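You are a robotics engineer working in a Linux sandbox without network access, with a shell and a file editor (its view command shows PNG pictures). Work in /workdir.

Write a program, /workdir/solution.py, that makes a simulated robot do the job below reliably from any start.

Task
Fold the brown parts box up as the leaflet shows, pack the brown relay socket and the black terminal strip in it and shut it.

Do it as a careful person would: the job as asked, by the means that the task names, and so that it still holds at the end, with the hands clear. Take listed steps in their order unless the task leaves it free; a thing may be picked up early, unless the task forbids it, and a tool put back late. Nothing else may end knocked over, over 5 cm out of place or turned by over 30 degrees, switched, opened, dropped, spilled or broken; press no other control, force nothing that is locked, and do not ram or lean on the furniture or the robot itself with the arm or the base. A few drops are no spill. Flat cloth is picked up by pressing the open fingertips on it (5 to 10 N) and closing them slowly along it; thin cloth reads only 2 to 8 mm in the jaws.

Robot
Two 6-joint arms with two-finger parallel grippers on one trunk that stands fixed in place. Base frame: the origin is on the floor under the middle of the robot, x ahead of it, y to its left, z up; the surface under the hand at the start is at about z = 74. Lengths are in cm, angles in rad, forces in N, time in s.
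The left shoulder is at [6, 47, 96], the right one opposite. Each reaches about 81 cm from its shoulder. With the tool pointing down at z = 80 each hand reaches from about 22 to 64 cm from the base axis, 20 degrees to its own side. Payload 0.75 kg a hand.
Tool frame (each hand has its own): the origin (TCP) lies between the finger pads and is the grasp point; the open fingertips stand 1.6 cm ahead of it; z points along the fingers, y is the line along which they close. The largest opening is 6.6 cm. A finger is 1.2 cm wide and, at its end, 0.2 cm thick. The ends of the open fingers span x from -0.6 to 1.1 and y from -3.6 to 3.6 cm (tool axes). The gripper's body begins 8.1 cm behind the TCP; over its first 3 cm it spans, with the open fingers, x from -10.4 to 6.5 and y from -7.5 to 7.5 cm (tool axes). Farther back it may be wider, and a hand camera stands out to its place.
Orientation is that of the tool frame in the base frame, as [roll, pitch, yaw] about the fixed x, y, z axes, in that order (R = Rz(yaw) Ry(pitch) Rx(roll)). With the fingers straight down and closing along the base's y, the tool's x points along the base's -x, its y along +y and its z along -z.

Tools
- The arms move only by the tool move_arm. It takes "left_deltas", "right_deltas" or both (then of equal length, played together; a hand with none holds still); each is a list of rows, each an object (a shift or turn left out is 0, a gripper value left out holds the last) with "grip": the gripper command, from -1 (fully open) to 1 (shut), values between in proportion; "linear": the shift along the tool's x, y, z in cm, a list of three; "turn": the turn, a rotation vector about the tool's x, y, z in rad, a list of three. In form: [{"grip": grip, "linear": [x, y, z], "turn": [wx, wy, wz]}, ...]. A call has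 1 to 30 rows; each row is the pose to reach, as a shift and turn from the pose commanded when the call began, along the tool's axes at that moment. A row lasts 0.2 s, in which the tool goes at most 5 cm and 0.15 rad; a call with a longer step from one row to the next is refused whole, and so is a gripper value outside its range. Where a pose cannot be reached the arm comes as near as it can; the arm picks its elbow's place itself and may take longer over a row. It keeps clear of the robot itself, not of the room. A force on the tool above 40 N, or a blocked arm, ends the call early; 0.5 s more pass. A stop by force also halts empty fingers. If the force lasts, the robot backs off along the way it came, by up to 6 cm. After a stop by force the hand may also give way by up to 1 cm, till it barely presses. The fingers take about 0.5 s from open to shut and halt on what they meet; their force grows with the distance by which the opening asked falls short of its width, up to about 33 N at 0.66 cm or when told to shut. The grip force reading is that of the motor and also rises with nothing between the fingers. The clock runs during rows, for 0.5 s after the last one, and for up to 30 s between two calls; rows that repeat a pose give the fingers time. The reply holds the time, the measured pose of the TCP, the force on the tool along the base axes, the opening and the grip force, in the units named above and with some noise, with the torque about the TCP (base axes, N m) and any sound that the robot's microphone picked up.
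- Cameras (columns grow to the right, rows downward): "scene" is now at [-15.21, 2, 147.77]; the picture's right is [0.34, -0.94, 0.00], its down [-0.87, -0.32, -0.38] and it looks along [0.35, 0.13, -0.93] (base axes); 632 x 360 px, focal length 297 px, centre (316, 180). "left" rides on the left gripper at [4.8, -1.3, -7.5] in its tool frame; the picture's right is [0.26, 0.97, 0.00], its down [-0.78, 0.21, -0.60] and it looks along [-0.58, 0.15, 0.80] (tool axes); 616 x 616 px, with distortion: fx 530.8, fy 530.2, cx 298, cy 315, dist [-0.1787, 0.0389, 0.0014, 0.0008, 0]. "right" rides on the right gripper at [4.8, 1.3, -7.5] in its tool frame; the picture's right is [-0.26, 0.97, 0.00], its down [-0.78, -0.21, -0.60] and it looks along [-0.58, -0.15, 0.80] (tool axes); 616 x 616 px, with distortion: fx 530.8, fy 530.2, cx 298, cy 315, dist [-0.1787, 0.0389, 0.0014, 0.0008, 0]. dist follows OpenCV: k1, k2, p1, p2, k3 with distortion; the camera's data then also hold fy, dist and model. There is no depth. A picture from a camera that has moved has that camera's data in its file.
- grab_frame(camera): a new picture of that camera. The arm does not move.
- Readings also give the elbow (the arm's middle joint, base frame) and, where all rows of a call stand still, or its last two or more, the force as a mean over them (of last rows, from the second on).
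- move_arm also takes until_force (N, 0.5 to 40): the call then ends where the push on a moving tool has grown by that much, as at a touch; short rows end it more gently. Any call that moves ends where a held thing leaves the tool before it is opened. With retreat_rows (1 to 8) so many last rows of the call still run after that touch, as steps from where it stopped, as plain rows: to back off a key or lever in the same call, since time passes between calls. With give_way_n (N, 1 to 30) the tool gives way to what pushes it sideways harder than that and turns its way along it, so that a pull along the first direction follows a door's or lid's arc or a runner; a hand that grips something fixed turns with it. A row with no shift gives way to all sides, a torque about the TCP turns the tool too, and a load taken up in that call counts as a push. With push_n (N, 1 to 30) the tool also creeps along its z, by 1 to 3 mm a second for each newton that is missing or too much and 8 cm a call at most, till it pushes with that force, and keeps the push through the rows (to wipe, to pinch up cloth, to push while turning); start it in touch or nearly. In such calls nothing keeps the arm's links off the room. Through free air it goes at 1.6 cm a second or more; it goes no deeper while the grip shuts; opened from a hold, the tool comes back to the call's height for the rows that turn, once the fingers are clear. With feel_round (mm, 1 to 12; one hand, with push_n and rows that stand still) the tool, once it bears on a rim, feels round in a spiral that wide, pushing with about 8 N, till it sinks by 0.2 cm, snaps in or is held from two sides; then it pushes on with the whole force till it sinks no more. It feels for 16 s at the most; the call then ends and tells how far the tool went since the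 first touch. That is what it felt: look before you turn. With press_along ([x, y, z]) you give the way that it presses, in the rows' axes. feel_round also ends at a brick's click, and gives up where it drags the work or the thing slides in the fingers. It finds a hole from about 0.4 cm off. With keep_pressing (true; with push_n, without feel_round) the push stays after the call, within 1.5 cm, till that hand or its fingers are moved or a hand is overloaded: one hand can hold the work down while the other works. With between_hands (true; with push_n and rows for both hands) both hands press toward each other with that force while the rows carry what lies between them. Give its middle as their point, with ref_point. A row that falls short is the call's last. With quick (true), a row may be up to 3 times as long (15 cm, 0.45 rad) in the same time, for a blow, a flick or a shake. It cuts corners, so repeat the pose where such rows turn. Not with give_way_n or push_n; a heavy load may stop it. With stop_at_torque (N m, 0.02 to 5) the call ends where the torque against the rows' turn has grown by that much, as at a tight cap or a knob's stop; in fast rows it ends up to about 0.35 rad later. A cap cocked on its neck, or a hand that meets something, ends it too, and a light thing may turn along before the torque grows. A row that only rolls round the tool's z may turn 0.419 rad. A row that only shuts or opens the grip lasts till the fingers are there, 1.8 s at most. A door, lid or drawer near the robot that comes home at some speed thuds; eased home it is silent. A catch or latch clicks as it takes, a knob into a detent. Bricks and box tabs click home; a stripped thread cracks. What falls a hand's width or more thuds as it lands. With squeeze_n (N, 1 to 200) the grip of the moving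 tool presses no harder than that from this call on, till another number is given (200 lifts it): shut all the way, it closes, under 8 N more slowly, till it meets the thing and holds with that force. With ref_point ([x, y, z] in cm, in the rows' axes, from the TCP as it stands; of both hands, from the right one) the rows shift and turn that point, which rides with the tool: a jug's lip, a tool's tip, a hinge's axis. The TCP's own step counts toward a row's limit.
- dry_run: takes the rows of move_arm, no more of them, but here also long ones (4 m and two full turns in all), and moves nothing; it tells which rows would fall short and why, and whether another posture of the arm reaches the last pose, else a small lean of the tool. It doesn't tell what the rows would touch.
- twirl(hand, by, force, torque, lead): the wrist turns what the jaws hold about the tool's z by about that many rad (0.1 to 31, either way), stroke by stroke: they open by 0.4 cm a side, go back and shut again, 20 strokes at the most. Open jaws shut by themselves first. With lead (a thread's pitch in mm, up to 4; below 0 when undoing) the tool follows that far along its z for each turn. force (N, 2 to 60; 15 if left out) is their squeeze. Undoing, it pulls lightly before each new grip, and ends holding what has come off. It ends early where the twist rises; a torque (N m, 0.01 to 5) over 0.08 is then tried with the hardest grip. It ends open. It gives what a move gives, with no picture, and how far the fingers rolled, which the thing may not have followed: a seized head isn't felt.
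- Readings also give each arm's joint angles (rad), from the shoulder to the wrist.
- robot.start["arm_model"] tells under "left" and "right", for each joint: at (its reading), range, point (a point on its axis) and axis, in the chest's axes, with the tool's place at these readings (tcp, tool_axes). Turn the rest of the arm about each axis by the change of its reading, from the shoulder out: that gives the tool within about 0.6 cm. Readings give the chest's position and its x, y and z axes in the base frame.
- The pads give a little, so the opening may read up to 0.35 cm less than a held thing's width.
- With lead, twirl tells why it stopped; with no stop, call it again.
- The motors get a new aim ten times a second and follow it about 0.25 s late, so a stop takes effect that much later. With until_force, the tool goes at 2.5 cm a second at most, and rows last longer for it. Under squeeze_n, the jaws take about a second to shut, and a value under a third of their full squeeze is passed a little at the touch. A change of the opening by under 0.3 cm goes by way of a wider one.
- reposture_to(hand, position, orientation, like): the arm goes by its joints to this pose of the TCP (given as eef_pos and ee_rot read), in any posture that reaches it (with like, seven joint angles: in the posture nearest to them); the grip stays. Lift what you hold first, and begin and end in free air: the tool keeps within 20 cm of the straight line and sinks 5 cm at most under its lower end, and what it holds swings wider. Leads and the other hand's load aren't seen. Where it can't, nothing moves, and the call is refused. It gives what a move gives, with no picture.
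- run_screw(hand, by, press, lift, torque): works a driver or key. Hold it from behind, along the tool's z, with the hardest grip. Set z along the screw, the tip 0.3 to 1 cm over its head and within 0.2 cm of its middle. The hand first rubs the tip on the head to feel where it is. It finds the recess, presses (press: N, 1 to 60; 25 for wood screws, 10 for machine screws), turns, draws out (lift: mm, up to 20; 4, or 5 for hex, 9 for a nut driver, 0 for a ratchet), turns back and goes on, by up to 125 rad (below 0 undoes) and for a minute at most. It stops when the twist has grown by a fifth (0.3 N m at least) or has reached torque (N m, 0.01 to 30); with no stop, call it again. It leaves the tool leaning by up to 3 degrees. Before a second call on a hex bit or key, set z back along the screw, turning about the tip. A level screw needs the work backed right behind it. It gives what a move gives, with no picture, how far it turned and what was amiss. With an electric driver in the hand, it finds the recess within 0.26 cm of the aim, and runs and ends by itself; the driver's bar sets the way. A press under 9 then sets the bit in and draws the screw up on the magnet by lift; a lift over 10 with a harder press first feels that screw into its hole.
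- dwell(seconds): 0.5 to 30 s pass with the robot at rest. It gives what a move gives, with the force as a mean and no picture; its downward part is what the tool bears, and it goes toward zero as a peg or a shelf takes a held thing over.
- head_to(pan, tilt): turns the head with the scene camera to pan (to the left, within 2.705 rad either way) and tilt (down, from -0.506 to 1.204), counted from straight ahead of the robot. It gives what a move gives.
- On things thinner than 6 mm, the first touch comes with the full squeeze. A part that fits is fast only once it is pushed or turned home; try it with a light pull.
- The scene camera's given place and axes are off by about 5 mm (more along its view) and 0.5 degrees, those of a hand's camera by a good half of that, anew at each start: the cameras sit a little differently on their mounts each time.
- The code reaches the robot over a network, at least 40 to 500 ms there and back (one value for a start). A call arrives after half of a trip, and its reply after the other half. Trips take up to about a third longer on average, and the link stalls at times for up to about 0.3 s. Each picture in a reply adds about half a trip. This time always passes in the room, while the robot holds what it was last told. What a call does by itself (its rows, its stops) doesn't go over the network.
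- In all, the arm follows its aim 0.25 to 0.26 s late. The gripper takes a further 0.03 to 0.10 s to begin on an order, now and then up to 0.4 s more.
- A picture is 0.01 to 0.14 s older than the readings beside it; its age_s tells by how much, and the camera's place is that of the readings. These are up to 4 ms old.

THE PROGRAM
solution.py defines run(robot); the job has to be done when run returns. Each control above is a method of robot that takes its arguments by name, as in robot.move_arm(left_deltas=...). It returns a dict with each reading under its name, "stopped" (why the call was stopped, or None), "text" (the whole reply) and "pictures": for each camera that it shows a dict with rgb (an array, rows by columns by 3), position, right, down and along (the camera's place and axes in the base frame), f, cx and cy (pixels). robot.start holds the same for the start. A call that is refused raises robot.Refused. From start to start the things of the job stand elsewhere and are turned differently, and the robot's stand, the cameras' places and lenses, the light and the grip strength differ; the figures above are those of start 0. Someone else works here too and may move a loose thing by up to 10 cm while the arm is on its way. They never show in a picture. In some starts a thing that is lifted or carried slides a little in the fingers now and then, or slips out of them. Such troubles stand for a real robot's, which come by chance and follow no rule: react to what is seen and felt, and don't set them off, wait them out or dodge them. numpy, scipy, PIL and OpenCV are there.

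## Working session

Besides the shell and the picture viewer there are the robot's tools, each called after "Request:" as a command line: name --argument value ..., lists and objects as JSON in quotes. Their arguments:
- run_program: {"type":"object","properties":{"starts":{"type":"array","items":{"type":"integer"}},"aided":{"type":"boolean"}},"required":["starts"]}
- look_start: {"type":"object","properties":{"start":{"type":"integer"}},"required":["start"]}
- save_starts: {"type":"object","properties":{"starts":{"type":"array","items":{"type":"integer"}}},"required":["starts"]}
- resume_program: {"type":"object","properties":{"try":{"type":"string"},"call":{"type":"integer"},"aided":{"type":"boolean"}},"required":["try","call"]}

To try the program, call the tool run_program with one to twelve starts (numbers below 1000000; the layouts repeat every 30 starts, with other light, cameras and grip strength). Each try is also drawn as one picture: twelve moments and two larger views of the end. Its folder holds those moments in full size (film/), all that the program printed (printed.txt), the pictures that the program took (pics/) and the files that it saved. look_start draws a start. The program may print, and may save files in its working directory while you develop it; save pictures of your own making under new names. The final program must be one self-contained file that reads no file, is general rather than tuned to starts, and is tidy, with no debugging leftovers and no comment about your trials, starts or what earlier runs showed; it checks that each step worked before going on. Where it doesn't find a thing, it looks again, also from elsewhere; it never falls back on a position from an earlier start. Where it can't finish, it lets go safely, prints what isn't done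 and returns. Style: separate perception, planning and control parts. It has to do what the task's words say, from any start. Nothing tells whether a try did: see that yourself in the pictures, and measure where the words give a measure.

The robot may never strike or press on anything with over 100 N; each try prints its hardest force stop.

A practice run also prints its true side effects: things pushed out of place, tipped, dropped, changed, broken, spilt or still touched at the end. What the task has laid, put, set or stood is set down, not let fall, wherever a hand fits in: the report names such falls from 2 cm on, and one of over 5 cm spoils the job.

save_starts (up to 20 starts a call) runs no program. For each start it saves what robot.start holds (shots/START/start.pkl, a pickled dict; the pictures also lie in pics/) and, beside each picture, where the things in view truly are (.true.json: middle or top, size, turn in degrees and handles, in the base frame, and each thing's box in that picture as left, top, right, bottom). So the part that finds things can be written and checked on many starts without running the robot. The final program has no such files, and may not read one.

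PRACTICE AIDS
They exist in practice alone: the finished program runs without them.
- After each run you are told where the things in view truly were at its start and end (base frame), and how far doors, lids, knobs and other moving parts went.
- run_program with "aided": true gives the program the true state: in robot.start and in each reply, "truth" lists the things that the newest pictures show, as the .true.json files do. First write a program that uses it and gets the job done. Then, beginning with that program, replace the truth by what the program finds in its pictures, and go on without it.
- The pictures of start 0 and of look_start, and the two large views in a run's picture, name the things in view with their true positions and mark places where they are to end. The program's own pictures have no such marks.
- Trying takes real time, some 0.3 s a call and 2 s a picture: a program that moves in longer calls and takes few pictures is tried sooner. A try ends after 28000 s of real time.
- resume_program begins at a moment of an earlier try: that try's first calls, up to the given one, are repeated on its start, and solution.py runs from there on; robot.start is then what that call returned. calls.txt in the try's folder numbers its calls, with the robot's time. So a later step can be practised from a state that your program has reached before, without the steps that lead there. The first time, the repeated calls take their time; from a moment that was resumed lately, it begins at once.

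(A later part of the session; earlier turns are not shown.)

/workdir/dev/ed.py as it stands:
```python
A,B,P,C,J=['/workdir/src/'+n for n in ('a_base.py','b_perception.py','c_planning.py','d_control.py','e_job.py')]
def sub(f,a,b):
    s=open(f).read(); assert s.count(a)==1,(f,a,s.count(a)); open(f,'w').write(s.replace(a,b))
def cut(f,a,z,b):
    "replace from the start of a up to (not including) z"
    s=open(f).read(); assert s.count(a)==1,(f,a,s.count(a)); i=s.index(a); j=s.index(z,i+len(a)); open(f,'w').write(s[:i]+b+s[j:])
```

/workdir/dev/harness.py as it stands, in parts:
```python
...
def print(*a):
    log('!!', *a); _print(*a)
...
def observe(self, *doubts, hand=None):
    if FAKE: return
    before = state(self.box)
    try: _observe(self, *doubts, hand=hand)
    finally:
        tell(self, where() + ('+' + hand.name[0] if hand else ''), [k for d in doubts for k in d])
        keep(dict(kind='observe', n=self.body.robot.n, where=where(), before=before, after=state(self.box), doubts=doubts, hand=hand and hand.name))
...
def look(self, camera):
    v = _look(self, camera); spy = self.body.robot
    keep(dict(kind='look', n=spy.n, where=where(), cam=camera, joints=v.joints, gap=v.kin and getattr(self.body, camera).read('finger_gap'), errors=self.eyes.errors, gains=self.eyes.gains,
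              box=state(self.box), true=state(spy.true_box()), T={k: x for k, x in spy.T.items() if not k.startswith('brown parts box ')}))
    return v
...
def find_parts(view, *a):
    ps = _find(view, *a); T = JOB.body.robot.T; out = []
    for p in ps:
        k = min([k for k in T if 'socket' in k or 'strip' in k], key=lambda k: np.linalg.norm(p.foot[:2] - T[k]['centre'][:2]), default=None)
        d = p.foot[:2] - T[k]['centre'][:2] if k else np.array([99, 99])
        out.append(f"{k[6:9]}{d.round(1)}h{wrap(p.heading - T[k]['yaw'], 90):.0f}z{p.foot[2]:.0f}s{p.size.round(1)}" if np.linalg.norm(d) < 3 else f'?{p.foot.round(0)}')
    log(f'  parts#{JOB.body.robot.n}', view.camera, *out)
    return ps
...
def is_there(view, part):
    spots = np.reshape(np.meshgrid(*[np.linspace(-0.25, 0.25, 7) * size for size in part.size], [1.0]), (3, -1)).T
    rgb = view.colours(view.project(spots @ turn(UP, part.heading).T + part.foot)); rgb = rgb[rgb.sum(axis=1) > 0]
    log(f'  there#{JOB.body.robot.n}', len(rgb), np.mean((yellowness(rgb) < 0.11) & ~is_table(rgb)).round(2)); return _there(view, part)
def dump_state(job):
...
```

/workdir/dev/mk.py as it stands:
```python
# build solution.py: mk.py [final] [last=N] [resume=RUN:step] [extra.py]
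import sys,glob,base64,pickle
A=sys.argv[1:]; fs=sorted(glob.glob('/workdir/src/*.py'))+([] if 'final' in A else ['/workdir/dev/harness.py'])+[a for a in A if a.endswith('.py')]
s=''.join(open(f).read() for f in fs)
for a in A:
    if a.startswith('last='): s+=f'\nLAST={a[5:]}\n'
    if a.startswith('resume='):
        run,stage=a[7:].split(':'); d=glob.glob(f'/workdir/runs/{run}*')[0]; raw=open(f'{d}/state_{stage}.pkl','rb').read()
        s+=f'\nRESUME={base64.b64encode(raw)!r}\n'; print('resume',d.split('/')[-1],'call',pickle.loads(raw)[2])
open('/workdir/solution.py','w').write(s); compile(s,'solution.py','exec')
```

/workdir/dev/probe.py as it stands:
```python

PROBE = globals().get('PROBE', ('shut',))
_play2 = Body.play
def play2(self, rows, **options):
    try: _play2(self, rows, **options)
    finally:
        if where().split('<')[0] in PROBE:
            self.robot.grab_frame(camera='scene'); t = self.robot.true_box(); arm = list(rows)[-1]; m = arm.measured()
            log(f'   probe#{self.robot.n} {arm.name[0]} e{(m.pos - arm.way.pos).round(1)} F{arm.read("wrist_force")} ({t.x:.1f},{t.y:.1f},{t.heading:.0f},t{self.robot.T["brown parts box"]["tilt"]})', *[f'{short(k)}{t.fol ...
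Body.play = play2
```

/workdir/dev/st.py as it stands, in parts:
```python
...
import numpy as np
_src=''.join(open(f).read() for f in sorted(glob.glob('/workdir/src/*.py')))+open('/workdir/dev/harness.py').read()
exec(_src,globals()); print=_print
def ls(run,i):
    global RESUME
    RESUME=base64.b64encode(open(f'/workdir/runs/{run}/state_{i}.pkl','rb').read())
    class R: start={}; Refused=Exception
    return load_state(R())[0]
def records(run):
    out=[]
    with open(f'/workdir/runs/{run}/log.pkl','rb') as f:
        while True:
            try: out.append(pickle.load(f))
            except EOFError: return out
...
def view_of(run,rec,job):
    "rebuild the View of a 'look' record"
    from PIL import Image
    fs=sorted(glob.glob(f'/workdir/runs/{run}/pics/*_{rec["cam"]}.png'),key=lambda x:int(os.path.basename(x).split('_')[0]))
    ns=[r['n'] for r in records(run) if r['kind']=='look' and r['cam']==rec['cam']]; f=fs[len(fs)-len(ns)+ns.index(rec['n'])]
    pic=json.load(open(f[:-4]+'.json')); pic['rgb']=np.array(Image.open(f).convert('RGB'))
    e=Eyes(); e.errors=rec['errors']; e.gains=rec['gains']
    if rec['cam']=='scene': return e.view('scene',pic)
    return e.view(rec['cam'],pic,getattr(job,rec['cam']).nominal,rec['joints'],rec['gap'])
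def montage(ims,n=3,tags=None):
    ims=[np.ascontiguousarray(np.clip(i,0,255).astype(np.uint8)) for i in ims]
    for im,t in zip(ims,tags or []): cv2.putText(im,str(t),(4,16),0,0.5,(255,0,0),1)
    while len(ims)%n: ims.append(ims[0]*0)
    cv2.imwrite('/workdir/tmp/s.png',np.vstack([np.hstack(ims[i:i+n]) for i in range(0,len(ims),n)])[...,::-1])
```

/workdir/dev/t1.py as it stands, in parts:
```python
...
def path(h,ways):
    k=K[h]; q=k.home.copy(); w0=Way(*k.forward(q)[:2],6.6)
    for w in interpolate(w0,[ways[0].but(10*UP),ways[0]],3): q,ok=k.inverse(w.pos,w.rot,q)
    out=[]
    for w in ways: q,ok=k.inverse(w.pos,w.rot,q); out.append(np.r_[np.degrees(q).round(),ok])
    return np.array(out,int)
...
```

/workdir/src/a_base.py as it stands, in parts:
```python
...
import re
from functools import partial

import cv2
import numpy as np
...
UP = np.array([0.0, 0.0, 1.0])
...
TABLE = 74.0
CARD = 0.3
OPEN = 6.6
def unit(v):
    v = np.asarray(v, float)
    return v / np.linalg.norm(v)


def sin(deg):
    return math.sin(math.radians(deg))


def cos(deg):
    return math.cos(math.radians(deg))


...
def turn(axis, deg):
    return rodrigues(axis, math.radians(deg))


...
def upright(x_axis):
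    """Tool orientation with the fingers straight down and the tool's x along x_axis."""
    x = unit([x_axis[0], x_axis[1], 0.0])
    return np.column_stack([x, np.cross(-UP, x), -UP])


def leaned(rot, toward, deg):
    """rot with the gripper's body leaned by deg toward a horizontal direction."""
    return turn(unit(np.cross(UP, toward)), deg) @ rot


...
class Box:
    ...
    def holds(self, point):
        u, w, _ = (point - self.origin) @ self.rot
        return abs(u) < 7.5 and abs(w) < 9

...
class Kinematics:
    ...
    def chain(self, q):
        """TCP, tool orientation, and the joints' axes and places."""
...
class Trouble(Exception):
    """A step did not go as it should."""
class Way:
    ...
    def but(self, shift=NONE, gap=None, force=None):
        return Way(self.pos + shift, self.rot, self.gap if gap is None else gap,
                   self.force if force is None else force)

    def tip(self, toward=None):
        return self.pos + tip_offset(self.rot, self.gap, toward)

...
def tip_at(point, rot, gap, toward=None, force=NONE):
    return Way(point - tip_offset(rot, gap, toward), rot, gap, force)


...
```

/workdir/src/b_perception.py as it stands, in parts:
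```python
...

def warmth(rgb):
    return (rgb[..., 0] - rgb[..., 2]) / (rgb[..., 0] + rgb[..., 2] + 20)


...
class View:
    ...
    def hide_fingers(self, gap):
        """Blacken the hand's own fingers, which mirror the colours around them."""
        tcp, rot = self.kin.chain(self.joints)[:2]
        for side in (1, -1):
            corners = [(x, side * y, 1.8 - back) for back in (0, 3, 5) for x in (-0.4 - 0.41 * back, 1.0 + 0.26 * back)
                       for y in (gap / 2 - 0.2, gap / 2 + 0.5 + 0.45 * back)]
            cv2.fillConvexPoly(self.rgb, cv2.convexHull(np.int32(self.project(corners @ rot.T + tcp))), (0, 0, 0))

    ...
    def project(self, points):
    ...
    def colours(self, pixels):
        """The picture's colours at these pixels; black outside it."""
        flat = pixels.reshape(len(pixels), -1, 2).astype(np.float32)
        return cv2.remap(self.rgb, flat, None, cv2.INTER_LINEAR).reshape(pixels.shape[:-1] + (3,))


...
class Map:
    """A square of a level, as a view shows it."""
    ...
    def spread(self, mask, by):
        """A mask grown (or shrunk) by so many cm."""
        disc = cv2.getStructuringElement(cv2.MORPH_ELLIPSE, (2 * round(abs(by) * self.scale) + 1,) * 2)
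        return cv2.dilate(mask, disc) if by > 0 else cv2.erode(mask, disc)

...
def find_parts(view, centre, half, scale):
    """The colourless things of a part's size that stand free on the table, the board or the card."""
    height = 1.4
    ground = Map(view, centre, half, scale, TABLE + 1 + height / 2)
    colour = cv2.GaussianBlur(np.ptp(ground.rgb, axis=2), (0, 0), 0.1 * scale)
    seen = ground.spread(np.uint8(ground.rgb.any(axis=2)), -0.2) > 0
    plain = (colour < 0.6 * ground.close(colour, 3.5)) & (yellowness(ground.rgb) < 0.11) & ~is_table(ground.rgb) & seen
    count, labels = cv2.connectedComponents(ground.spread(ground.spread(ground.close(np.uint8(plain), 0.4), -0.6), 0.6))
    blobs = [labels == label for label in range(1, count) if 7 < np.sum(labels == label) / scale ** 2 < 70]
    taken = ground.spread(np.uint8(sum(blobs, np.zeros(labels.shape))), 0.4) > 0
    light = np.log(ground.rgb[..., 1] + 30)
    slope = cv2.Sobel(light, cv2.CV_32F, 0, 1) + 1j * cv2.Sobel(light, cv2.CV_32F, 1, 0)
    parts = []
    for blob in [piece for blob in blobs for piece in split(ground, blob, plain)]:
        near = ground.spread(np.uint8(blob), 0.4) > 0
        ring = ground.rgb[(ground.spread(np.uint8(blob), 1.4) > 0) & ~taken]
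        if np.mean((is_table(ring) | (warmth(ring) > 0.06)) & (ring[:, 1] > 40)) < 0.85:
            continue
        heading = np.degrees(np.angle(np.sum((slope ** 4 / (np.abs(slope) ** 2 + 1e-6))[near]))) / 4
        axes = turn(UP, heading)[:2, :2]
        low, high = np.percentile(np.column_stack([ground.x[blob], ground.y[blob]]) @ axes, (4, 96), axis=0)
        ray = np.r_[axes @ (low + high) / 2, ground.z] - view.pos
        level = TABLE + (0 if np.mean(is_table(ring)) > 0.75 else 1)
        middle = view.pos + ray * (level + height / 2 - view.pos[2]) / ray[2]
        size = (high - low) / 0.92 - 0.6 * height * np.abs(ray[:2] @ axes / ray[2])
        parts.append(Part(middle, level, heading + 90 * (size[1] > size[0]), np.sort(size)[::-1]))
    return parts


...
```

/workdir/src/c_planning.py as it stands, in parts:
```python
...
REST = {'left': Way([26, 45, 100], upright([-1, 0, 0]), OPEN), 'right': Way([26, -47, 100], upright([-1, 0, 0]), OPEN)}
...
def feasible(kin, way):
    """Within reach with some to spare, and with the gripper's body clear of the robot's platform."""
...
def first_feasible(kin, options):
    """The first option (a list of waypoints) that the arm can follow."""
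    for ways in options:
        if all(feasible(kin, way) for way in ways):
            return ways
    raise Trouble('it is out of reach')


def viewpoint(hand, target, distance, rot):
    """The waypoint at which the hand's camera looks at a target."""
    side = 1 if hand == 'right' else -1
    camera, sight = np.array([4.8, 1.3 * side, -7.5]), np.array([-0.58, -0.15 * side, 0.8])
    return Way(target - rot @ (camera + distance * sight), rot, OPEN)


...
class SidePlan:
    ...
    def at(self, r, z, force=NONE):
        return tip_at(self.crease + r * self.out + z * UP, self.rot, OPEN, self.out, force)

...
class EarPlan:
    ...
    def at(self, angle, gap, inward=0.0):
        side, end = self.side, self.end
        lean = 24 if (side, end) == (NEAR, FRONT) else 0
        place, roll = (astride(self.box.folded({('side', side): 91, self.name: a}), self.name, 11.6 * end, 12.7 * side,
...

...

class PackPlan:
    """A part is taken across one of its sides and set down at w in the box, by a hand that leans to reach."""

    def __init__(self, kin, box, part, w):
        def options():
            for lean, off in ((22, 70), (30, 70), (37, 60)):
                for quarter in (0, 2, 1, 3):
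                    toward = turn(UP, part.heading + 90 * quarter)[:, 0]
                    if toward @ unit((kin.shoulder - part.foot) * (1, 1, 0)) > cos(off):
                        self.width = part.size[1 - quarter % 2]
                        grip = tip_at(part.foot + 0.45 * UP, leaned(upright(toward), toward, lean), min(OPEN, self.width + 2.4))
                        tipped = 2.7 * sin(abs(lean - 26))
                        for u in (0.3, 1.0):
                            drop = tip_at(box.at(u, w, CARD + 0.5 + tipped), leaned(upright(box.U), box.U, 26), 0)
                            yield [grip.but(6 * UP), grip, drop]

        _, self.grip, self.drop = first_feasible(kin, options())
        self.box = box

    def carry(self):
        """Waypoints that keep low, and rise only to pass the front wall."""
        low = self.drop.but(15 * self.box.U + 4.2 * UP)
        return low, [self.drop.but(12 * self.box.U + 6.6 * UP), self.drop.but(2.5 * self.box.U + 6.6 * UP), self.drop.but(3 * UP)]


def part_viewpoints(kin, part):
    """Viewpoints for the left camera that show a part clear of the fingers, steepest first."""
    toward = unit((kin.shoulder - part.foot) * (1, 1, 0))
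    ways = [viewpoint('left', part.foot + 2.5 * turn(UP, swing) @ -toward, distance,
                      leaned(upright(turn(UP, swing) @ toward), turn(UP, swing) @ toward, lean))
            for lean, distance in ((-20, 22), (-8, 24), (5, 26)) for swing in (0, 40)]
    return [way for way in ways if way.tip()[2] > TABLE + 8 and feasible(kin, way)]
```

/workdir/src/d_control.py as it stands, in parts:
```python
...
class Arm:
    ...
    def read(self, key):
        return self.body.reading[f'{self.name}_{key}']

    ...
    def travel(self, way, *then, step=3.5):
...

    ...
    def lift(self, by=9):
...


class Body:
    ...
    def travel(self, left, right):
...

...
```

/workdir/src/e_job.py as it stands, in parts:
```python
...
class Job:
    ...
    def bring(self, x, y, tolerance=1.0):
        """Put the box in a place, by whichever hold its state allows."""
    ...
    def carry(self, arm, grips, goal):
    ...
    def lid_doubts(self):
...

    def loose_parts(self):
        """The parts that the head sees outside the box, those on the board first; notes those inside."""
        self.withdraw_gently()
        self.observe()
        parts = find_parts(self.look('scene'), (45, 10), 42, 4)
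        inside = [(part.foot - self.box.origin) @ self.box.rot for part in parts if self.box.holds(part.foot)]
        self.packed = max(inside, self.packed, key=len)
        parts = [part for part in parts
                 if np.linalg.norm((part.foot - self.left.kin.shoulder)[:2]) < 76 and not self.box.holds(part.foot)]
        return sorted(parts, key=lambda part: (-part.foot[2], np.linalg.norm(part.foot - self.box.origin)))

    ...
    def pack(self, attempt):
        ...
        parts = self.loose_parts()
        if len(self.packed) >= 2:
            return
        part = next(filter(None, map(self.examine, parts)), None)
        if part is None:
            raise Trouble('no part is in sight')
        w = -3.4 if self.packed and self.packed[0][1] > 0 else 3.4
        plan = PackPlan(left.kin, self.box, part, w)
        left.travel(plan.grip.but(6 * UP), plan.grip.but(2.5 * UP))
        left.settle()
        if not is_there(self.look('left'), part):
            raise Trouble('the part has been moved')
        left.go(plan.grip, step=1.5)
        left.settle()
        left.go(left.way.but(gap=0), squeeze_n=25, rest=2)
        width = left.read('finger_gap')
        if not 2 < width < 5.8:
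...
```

```bash
cd /workdir && python3 - <<'E'
exec(open('/workdir/dev/ed.py').read())
sub(B,'''        """Blacken the hand's own fingers, which mirror the colours around them."""''','''        """Blank out the hand's own fingers, which mirror the colours around them."""''')
sub(B,"self.project(corners @ rot.T + tcp))), (0, 0, 0))","self.project(corners @ rot.T + tcp))), UNSEEN)")
sub(B,'''        """The picture's colours at these pixels; black outside it."""''','''        """The picture's colours at these pixels."""''')
sub(B,"cv2.remap(self.rgb, flat, None, cv2.INTER_LINEAR)","cv2.remap(self.rgb, flat, None, cv2.INTER_LINEAR, borderValue=UNSEEN)")
sub(B,"def warmth(rgb):","UNSEEN = (-1, -1, -1)      # the colour of what a picture does not show\n\n\ndef warmth(rgb):")
sub(B,"ground.spread(np.uint8(ground.rgb.any(axis=2)), -0.2) > 0","ground.spread(np.uint8(ground.rgb[..., 0] >= 0), -0.2) > 0")
sub(B,"    rgb = rgb[rgb.sum(axis=1) > 0]\n","    rgb = rgb[rgb[:, 0] >= 0]\n")
sub(B,"if 7 < np.sum(labels","if 4.5 < np.sum(labels")
sub('/workdir/dev/harness.py',"rgb = rgb[rgb.sum(axis=1) > 0]","rgb = rgb[rgb[:, 0] >= 0]")
cut(P,"class PackPlan:","    def carry(self):",'''class PackPlan:
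    """A part is taken across two sides that have room beside them and set down at w in the box."""

    def __init__(self, kin, box, part, others, w):
        def crowding(grip):
            tips = [grip.tip(side * grip.rot[:, 1]) for side in (1, -1)]
            return max([0] + [5 - np.linalg.norm((tip - other.foot)[:2]) for tip in tips for other in others])

        options = []
        for lean, off in ((22, 70), (30, 70), (37, 60), (18, 115)):
            for quarter in (0, 2, 1, 3):
                toward = turn(UP, part.heading + 90 * quarter)[:, 0]
                if toward @ unit((kin.shoulder - part.foot) * (1, 1, 0)) > cos(off):
                    gap = min(OPEN, part.size[1 - quarter % 2] + 2.4)
                    grip = tip_at(part.foot + 0.45 * UP, leaned(upright(toward), toward, lean), gap)
                    height = CARD + 0.5 + 2.7 * sin(abs(lean - 26))
                    options += [[grip.but(6 * UP), grip, tip_at(box.at(u, w, height), leaned(upright(box.U), box.U, 26), 0)]
                                for u in (0.3, 1.0)]
        _, self.grip, self.drop = first_feasible(kin, sorted(options, key=lambda ways: round(crowding(ways[1]))))
        self.box = box

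''')
s=open(P).read(); s=s[:s.index("def part_viewpoints(")]+'''def viewpoints_over(kin, spot):
    """Viewpoints for the left camera that show a spot clear of the fingers, steepest first."""
    ways = []
    for swing, lean, distance in ((0, -20, 22), (40, -20, 22), (0, -8, 24), (40, -8, 24), (0, 5, 26), (130, -25, 26), (-130, -25, 26)):
        x_axis = turn(UP, swing) @ unit((kin.shoulder - spot) * (1, 1, 0))
        ways.append(viewpoint('left', spot - 2.5 * x_axis, distance, leaned(upright(x_axis), x_axis, lean)))
    return [way for way in ways if way.tip()[2] > TABLE + 8 and feasible(kin, way)]


def search_spots(box):
    """A round for the left camera: over the box and the table beside it."""
    return [box.at(u, w, 1) for u, w in ((0, 0), (18, 0), (20, -13), (33, -13), (33, 0), (46, 0), (46, -13))]
'''
open(P,'w').write(s)
cut(J,"    def loose_parts(self):","        left.travel(plan.grip.but(6 * UP)",'''    def loose_parts(self, camera, centre, half, scale):
        """The parts that a camera sees outside the box, those on the board first; notes those inside."""
        parts = find_parts(self.look(camera), centre, half, scale)
        inside = [(part.foot - self.box.origin) @ self.box.rot for part in parts if self.box.holds(part.foot)]
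        self.packed = max(inside, self.packed, key=len)
        parts = [part for part in parts
                 if np.linalg.norm((part.foot - self.left.kin.shoulder)[:2]) < 76 and not self.box.holds(part.foot)]
        return sorted(parts, key=lambda part: (-part.foot[2], np.linalg.norm(part.foot - self.box.origin)))

    def search(self):
        """What the left hand's camera finds on a round over the table."""
        for spot in search_spots(self.box):
            ways = viewpoints_over(self.left.kin, spot)
            if ways and len(self.packed) < 2:
                self.left.travel(ways[-1])
                yield from self.loose_parts('left', spot, 14, 8)

    def examine(self, part):
        """The part as the left hand's camera shows it from close by, or None if it is none."""
        for way in viewpoints_over(self.left.kin, part.foot)[:3]:
            self.left.travel(way)
            for seen in find_parts(self.look('left'), part.foot, 11, 12):
                if 3.9 < seen.size[0] < 6 and 2.1 < seen.size[1] < 5.4 and np.linalg.norm(seen.foot - part.foot) < 3:
                    return seen
        return None

    def withdraw_gently(self):
        if self.left.way.force.any():
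            self.left.lift()
        self.body.travel(REST['left'], REST['right'])

    def pack(self, attempt):
        left = self.left
        self.doubts = self.lid_doubts()
        self.bring(*self.places.lid, tolerance=1.5)
        self.withdraw_gently()
        self.observe()
        parts = self.loose_parts('scene', (45, 10), 42, 4)
        part = len(self.packed) < 2 and next(filter(None, map(self.examine, chain(parts, self.search()))), None)
        if len(self.packed) >= 2:
            return
        if not part:
            raise Trouble('no part is in sight')
        w = -3.4 if self.packed and self.packed[0][1] > 0 else 3.4
        plan = PackPlan(left.kin, self.box, part, [p for p in parts if np.linalg.norm(p.foot - part.foot) > 3], w)
''')
sub(A,"from functools import partial\n","from functools import partial\nfrom itertools import chain\n")
E
python3 tmp/q5.py 054_start21 054_start9 054_start6 054_start4 054_start29 052_start24 052_start17; cat dev/dry.py
```

```text
054_start21
   274 scene rel[0.1 0. ]h3z75s[5.1 4.5] ter[-0.   0.1]h-1z75s[4.9 3.1]
   276 left rel[0.5 0.1]h1z75s[5.2 4.3]
   287 scene ter[0.3 0.4]h-2z75s[4. 3.] rel[0.5 1.1]h-6z75s[6.8 4.1]
   289 left rel[0.4 0.1]h1z75s[5.3 4.6]
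   291 left rel[0.3 0.1]h1z75s[5.2 4.8]
   293 left rel[0.4 0.1]h-0z75s[5.2 4.4]
054_start9
   328 scene
   330 left ter[-0.   0.2]h-0z75s[4.9 3. ]
   349 scene
   351 left rel[-0.2  0.1]h0z75s[5.2 4.6]
054_start6
   270 scene ?[ 84. -30.  75.]
   272 left rel[ 0.6 -0.2]h-0z75s[5.1 4.4]
   290 scene ?[ 84. -30.  75.]
   292 left ter[ 0.4 -0. ]h-2z75s[4.7 3.3]
054_start4
   286 scene
   288 left ter[0.2 0.2]h-0z75s[4.9 3. ]
   310 scene
   312 left rel[0.1 0.2]h0z75s[5.2 4.7]
054_start29
   298 scene
   300 left ter[ 0.3 -0.1]h0z75s[4.8 2.9]
   320 scene
   322 left rel[ 0.2 -0.1]h1z75s[5.1 4.6]
052_start24
   285 scene rel[ 0.4 -0.1]h8z75s[4.7 2.9] ter[0.4 0.5]h-2z75s[3.5 3.4]
   287 left rel[ 0.8 -0.1]h-0z75s[5.3 4.6]
   304 scene rel[0.1 0. ]h5z75s[5.  3.4] ter[0.6 0.6]h-0z75s[3.6 3. ]
   306 left ter[ 0.6 -0. ]h-0z75s[4.9 3.3]
052_start17
   267 scene ter[ 0.6 -0.5]h-0z75s[2.9 2.1] rel[ 0.4 -0.4]h-0z75s[4.6 3.2]
   269 left ter[ 0.2 -0.4]h0z75s[4.8 3.1]
   286 scene ter[-0.8 -0.6]h-1z75s[3.  2.3] rel[ 0.4 -0.4]h3z75s[4.6 3.2]
   288 left rel[ 0.3 -0.5]h-0z75s[5.2 4.7]
   302 scene ter[-1.  -0.6]h-1z75s[3.1 2.1] rel[ 0.2 -0.6]h6z75s[4.8 3.3]
   304 left rel[ 0.2 -0.4]h0z75s[5.2 4.6]
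# offline stand-in: arm follows exactly; catches crashes, unreachable poses, near collisions
import sys,pickle,json,numpy as np,os,io,contextlib
src=open('/workdir/solution.py').read(); G={'__name__':'sol'}; exec(src,G); G['RESUME']=None
from scipy.spatial.transform import Rotation as Rot
G['Arm'].STIFFNESS=G['Arm'].STIFFNESS*1e6; G['Arm'].FRICTION=G['Arm'].SAG=G['Arm'].LOAD_FRICTION=np.zeros(6)
n=sys.argv[1]; os.makedirs('/workdir/tmp/dry',exist_ok=True); os.chdir('/workdir/tmp/dry')
BOX={'rail':((-2,2),(-7.5,7.5),(-10.5,-7.8)),'motor':((-2.6,2.6),(-3.4,3.4),(-23,-10.5)),'cam':((4,6.5),(0.1,2.5),(-9.4,-7)),'stalk':((2,5),(0,1.8),(-10.2,-8.8)),'d405':((-11,-7),(-2.5,2.5),(-14,-9.4)),'brk':((-7,-2.5),(-1.5,1.5),(-14.5,-12))}
def grid(b): return np.stack(np.meshgrid(*[np.linspace(a,c,max(2,int((c-a)/1.5)+1)) for a,c in b]),-1).reshape(-1,3)
PTS={k:grid(b) for k,b in BOX.items()}; NAMES=np.concatenate([[k]*len(v) for k,v in PTS.items()]); ALL=np.vstack(list(PTS.values()))
def fing(g):
    return np.array([[x,s*y,1.6-d] for d in np.arange(0,9.5,1.0) for s in(1,-1) for x in(-.15-.41*min(d,7),.7+.26*min(d,7)) for y in(g/2+.07*d,g/2+.2+.43*min(d,6))])
def sdf(P,b):
    b=np.array(b); d=np.abs(P-b.mean(1))-(b[:,1]-b[:,0])/2; return np.linalg.norm(np.maximum(d,0),axis=1)+np.minimum(d.max(1),0)
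FOOT=float(os.environ.get('FOOT',52))
class Fake:
    class Refused(Exception): pass
    def __init__(s):
        s.start=pickle.load(open(f'/workdir/shots/{n}/start.pkl','rb'))
        T={t['name']:t for c in('scene','right','left') for t in json.load(open(f'/workdir/shots/{n}/pics/000_{c}.true.json'))['things']}
        s.start['truth']=list(T.values()); s.cur=dict(s.start); s.K={h:G['Kinematics'](s.start['arm_model'][h]) for h in('left','right')}; s.calls=0
        s.st={h:(np.array(s.cur[h+'_eef_pos']),Rot.from_euler('xyz',s.cur[h+'_ee_rot']).as_matrix(),6.6,np.array(s.cur[h+'_joint angles'])[G['JOINTS']]) for h in s.K}
    def check(s,hs):
        out={}
        def note(k,d,names):
            i=d.argmin(); k=k+':'+names[i]
            if d[i]<out.get(k,9): out[k]=d[i]
        W={}
        for h,(p,R,g,q) in s.st.items():
            F=fing(g); J=s.K[h].chain(q)[3]; arm=np.linspace(J[3]+(J[3]-J[4])*1.5,J[4],12)
            W[h]=(np.vstack([np.vstack([ALL*[1,1 if h=='right' else -1,1],F])@R.T+p,arm]),np.r_[NAMES,['finger']*len(F),['arm']*12],np.r_[np.zeros(len(ALL)+len(F)),np.full(12,3.5)])
        for h in hs:
            P,N,r=W[h]; o='left' if h=='right' else 'right'; p,R,g,q=s.st[o]; Q=(P-p)@R*[1,1 if o=='right' else -1,1]; nf=N!='finger'
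            for k,b in BOX.items(): note(f'{h[0]}~{k}',sdf(Q,b)-r,N)
            note(f'{h[0]}~fing',np.linalg.norm(P[:,None]-W[o][0][W[o][1]=='finger'],axis=2).min(1)-r,N)
            note(f'{h[0]}~arm',np.linalg.norm(P[:,None]-W[o][0][W[o][1]=='arm'],axis=2).min(1)-r-3.5,N)
            note(h[0]+'~plat',sdf(P,((-50,17.5),(-70,70),(78,84)))-r,N); note(h[0]+'~table',(P[:,2]-74-r)[nf],N[nf])
            note(h[0]+'~leaf',np.where(P[:,2]<102,(FOOT+(P[:,2]-74)*19.3/26.5-P[:,0])*.81,9)-r,N)
            for k in('brown relay socket','black terminal strip'):
                if k in T and 'pack' not in G['where'](): note(h[0]+'~part',sdf(P-[*T[k]['centre'][:2],0],((-2.7,2.7),(-2.7,2.7),(74,76.8)))-r,N)
            job=G.get('JOB')
            if job and job.box:
                for k,(rot,sh) in job.box.frames().items():
                    if abs(rot[2,2])>0.999 and sh[2]<74.3: continue
                    O=np.array(G['PANELS'][k][3]); b=((O[:,0].min(),O[:,0].max()),(O[:,1].min(),O[:,1].max()),(-.15,.15))
                    note(f'{h[0]}~{G["short"](k)}',(sdf((P-sh)@rot,b)-r)[nf],N[nf])
        return out
    def move_arm(s,**kw):
        s.cur=dict(s.cur,text='click'*('close_wall' in G['where']()),stopped=None); s.calls+=1; hs=[h for h in s.K if h+'_deltas' in kw]; S0=dict(s.st); worst={}
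        for i in range(len(kw[hs[0]+'_deltas'])):
            for h in hs:
                r=kw[h+'_deltas'][i]; p0,R0=S0[h][:2]; pp,RR,_,q=s.st[h]
                p=p0+R0@r['linear'];R=R0@G['exp_rot'](r['turn']); q,ok=s.K[h].inverse(p,R,q)
                assert i<30 and np.linalg.norm(p-pp)<=5 and np.linalg.norm(G['log_rot'](RR.T@R))<=0.15,('step',np.linalg.norm(p-pp))
                s.st[h]=(p,R,(1-r['grip'])*3.3,q)
            for k,v in s.check(hs).items(): worst[k]=min(v,worst.get(k,9))
        for h in hs:
            p,R,g,q=s.st[h]; s.cur[h+'_eef_pos']=list(p);s.cur[h+'_ee_rot']=list(Rot.from_matrix(R).as_euler('xyz'));s.cur[h+'_joint angles']=list(np.insert(q,2,0)); s.cur[h+'_finger_gap']=max(round(g,2),{'prise':5.5,'pack':4.6}.get(G['where']().split('<')[0],0))
        bad=sorted([(v,k) for k,v in worst.items() if v<float(os.environ.get('TOL',1.5))])[:4]
        if bad:
            print('!!',s.calls,G['where'](),' '.join(f'{k}={v:.1f}' for v,k in bad))
        s.cur['t']=round(s.cur['t']+0.2*(i+1)+0.65,1); return s.cur
    def grab_frame(s,camera): return dict(s.start,t=s.cur['t'])
    def reposture_to(s,**k): return dict(s.cur,text='')
    def head_to(s,**k): return dict(s.cur,text='')
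    def dwell(s,seconds): s.cur=dict(s.cur,t=s.cur['t']+seconds); return s.cur
f=Fake(); G['FAKE']=True; OUT=[]
G['dump_state']=lambda j:b''; G['log']=lambda *a: print(*a); G['_print']=lambda *a:None; G['keep']=lambda i:None
Job=G['Job']; T={t['name']:t for t in f.start['truth']}; np_=np
def survey(self,attempt):
    self.doubts=[]; v=self.eyes.view('scene',f.start['pictures']['scene']); self.box=self.body.robot.true_box(); self.places=G['Places'](G['Surroundings'](v,self.box)); self.body.travel(G['REST']['left'],G['REST']['right'])
    if self.places.roll[1]<-10 or self.places.front[1]<-19: print('!!',vars(self.places))
Job.survey=survey; Job.look=lambda s,c:None; G['agreement']=lambda *a:(1,100); G['Eyes'].calibrate=lambda s,b,v:(print('!! views',len(v)) if len(v)<16 else 0,b)[1]
P0=G['Places']; G['Surroundings0']=G['Surroundings']
cal0=Job.calibrate
def cal(self,a):
    p=self.places; G['Surroundings']=lambda *a:None; G['Places']=lambda *a:p; cal0(self,a)
Job.calibrate=cal; G['is_there']=lambda *a:True
PARTS=[G['Part'](T[k]['centre'],75,T[k]['yaw']+o,np.array(z)) for k,o,z in(('brown relay socket',90,(5.2,4.6)),('black terminal strip',0,(4.8,3))) if k in T]
G['find_parts']=lambda v,c,*a:PARTS[len(G['JOB'].packed):] or PARTS
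o=io.StringIO()
try:
    with contextlib.redirect_stdout(o): G['run'](f)
    end=f"dry end t {f.cur['t']} calls {f.calls}"
except Exception:
    import traceback; end=''.join(l for l in traceback.format_exc().splitlines(True) if 'File' in l or not l.startswith(' '))[-600:]
print('\n'.join(l for l in o.getvalue().split('\n') if l.startswith('!!') or len(sys.argv)>2)); print(end)
```

```bash
cd /workdir && cat > tmp/q6.py <<'E'
import sys; sys.path.insert(0,'/workdir/dev')
from st import *
run='054_start9'; job=ls(run,12); ims=[];tags=[]
R=[r for r in records(run) if r['kind']=='look' and r['cam']=='scene']
print(len(R),len(glob.glob(f'runs/{run}/pics/*_scene.png')))
for r in R:
    if r['n'] in (328,349):
        v=view_of(run,r,job); m=Map(v,(45,10),30,6,75.7); ims.append(m.rgb[::-1,::-1]); tags.append(r['n'])
montage(ims,2,tags)
E
python3 tmp/q6.py
```

```text
52 69
```

```bash
cd /workdir && sed -i "s/f=fs\[len(fs)-len(ns)+ns.index(rec\['n'\])\]/f=fs[1+ns.index(rec['n'])]/" dev/st.py && python3 tmp/q5.py 054_start21 054_start9 054_start6 054_start4 054_start29
```

```text
054_start21
   274 scene rel[0.1 0. ]h3z75s[5.1 4.5] ter[-0.   0.1]h-1z75s[4.9 3.1]
   276 left rel[0.5 0.1]h1z75s[5.2 4.3]
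   287 scene ter[0.3 0.4]h-2z75s[4. 3.] rel[0.5 1.1]h-6z75s[6.8 4.1]
   289 left rel[0.4 0.1]h1z75s[5.3 4.6]
   291 left rel[0.3 0.1]h1z75s[5.2 4.8]
   293 left rel[0.4 0.1]h-0z75s[5.2 4.4]
054_start9
   328 scene rel[-0.  -0.1]h1z75s[5.  3.2] ter[0.2 0.2]h-3z75s[3.1 1.8]
   330 left ter[-0.   0.2]h-0z75s[4.9 3. ]
   349 scene ter[-0.4  0. ]h2z75s[3.2 1.9] rel[-0.  -0.1]h2z75s[5.  3.2]
   351 left rel[-0.2  0.1]h0z75s[5.2 4.6]
054_start6
   270 scene rel[ 0.3 -0.1]h-4z75s[5.  3.6] ter[0.7 0.2]h-3z75s[3.3 2.7] ?[ 83. -30.  75.]
   272 left rel[ 0.6 -0.2]h-0z75s[5.1 4.4]
   290 scene rel[-0.3  0.1]h-1z75s[4.5 3.8] ter[0.8 0.2]h-4z75s[3.5 2.8] ?[ 84. -30.  75.]
   292 left ter[ 0.4 -0. ]h-2z75s[4.7 3.3]
054_start4
   286 scene rel[0.1 0. ]h1z75s[5.  3.8] ter[-0.   0.1]h-0z75s[3.3 2.6]
   288 left ter[0.2 0.2]h-0z75s[4.9 3. ]
   310 scene rel[ 0.1 -0. ]h-1z75s[5. 4.] ter[-0.2  0. ]h-0z75s[3.7 2.2]
   312 left rel[0.1 0.2]h0z75s[5.2 4.7]
054_start29
   298 scene rel[ 0.1 -0.4]h5z75s[5.1 3.4] ter[0.4 0. ]h4z75s[3.  2.1]
   300 left ter[ 0.3 -0.1]h0z75s[4.8 2.9]
   320 scene rel[ 0.1 -0.3]h3z75s[5.2 3.3] ter[-0.1 -0.1]h1z75s[3.  1.9]
   322 left rel[ 0.2 -0.1]h1z75s[5.1 4.6]
```

```bash
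cd /workdir && python3 dev/mk.py && (TOL=0.7 python3 dev/dry.py 21 | grep -v "fold_wing r~fl\|shut r~" | tail -12) ; python3 dev/mk.py dev/probe.py
```

```text
!! lining the blank up: the left hand found nothing to press on
!! lining the blank up: the left hand found nothing to press on
!! lining the blank up: the left hand found nothing to press on
!! lining the blank up: the left hand found nothing to press on
!! Not done from 1 lining the blank up
dry end t 107.5 calls 73
```

```bash
cd /workdir && sed -i "s/s.cur=dict(s.cur,text='click'/s.cur=dict(s.cur,left_wrist_force=[0,0,20],right_wrist_force=[0,0,20],text='click'/" dev/dry.py && python3 dev/mk.py && (TOL=0.7 python3 dev/dry.py 21 | grep -v "fold_wing r~fl\|shut r~" | tail -12) ; python3 dev/mk.py dev/probe.py
```

```text
!! 100 turn_ears r~d405:rail=0.5
!! 178 pack l~leaf:finger=0.6
!! DONE
dry end t 595.4 calls 202
```

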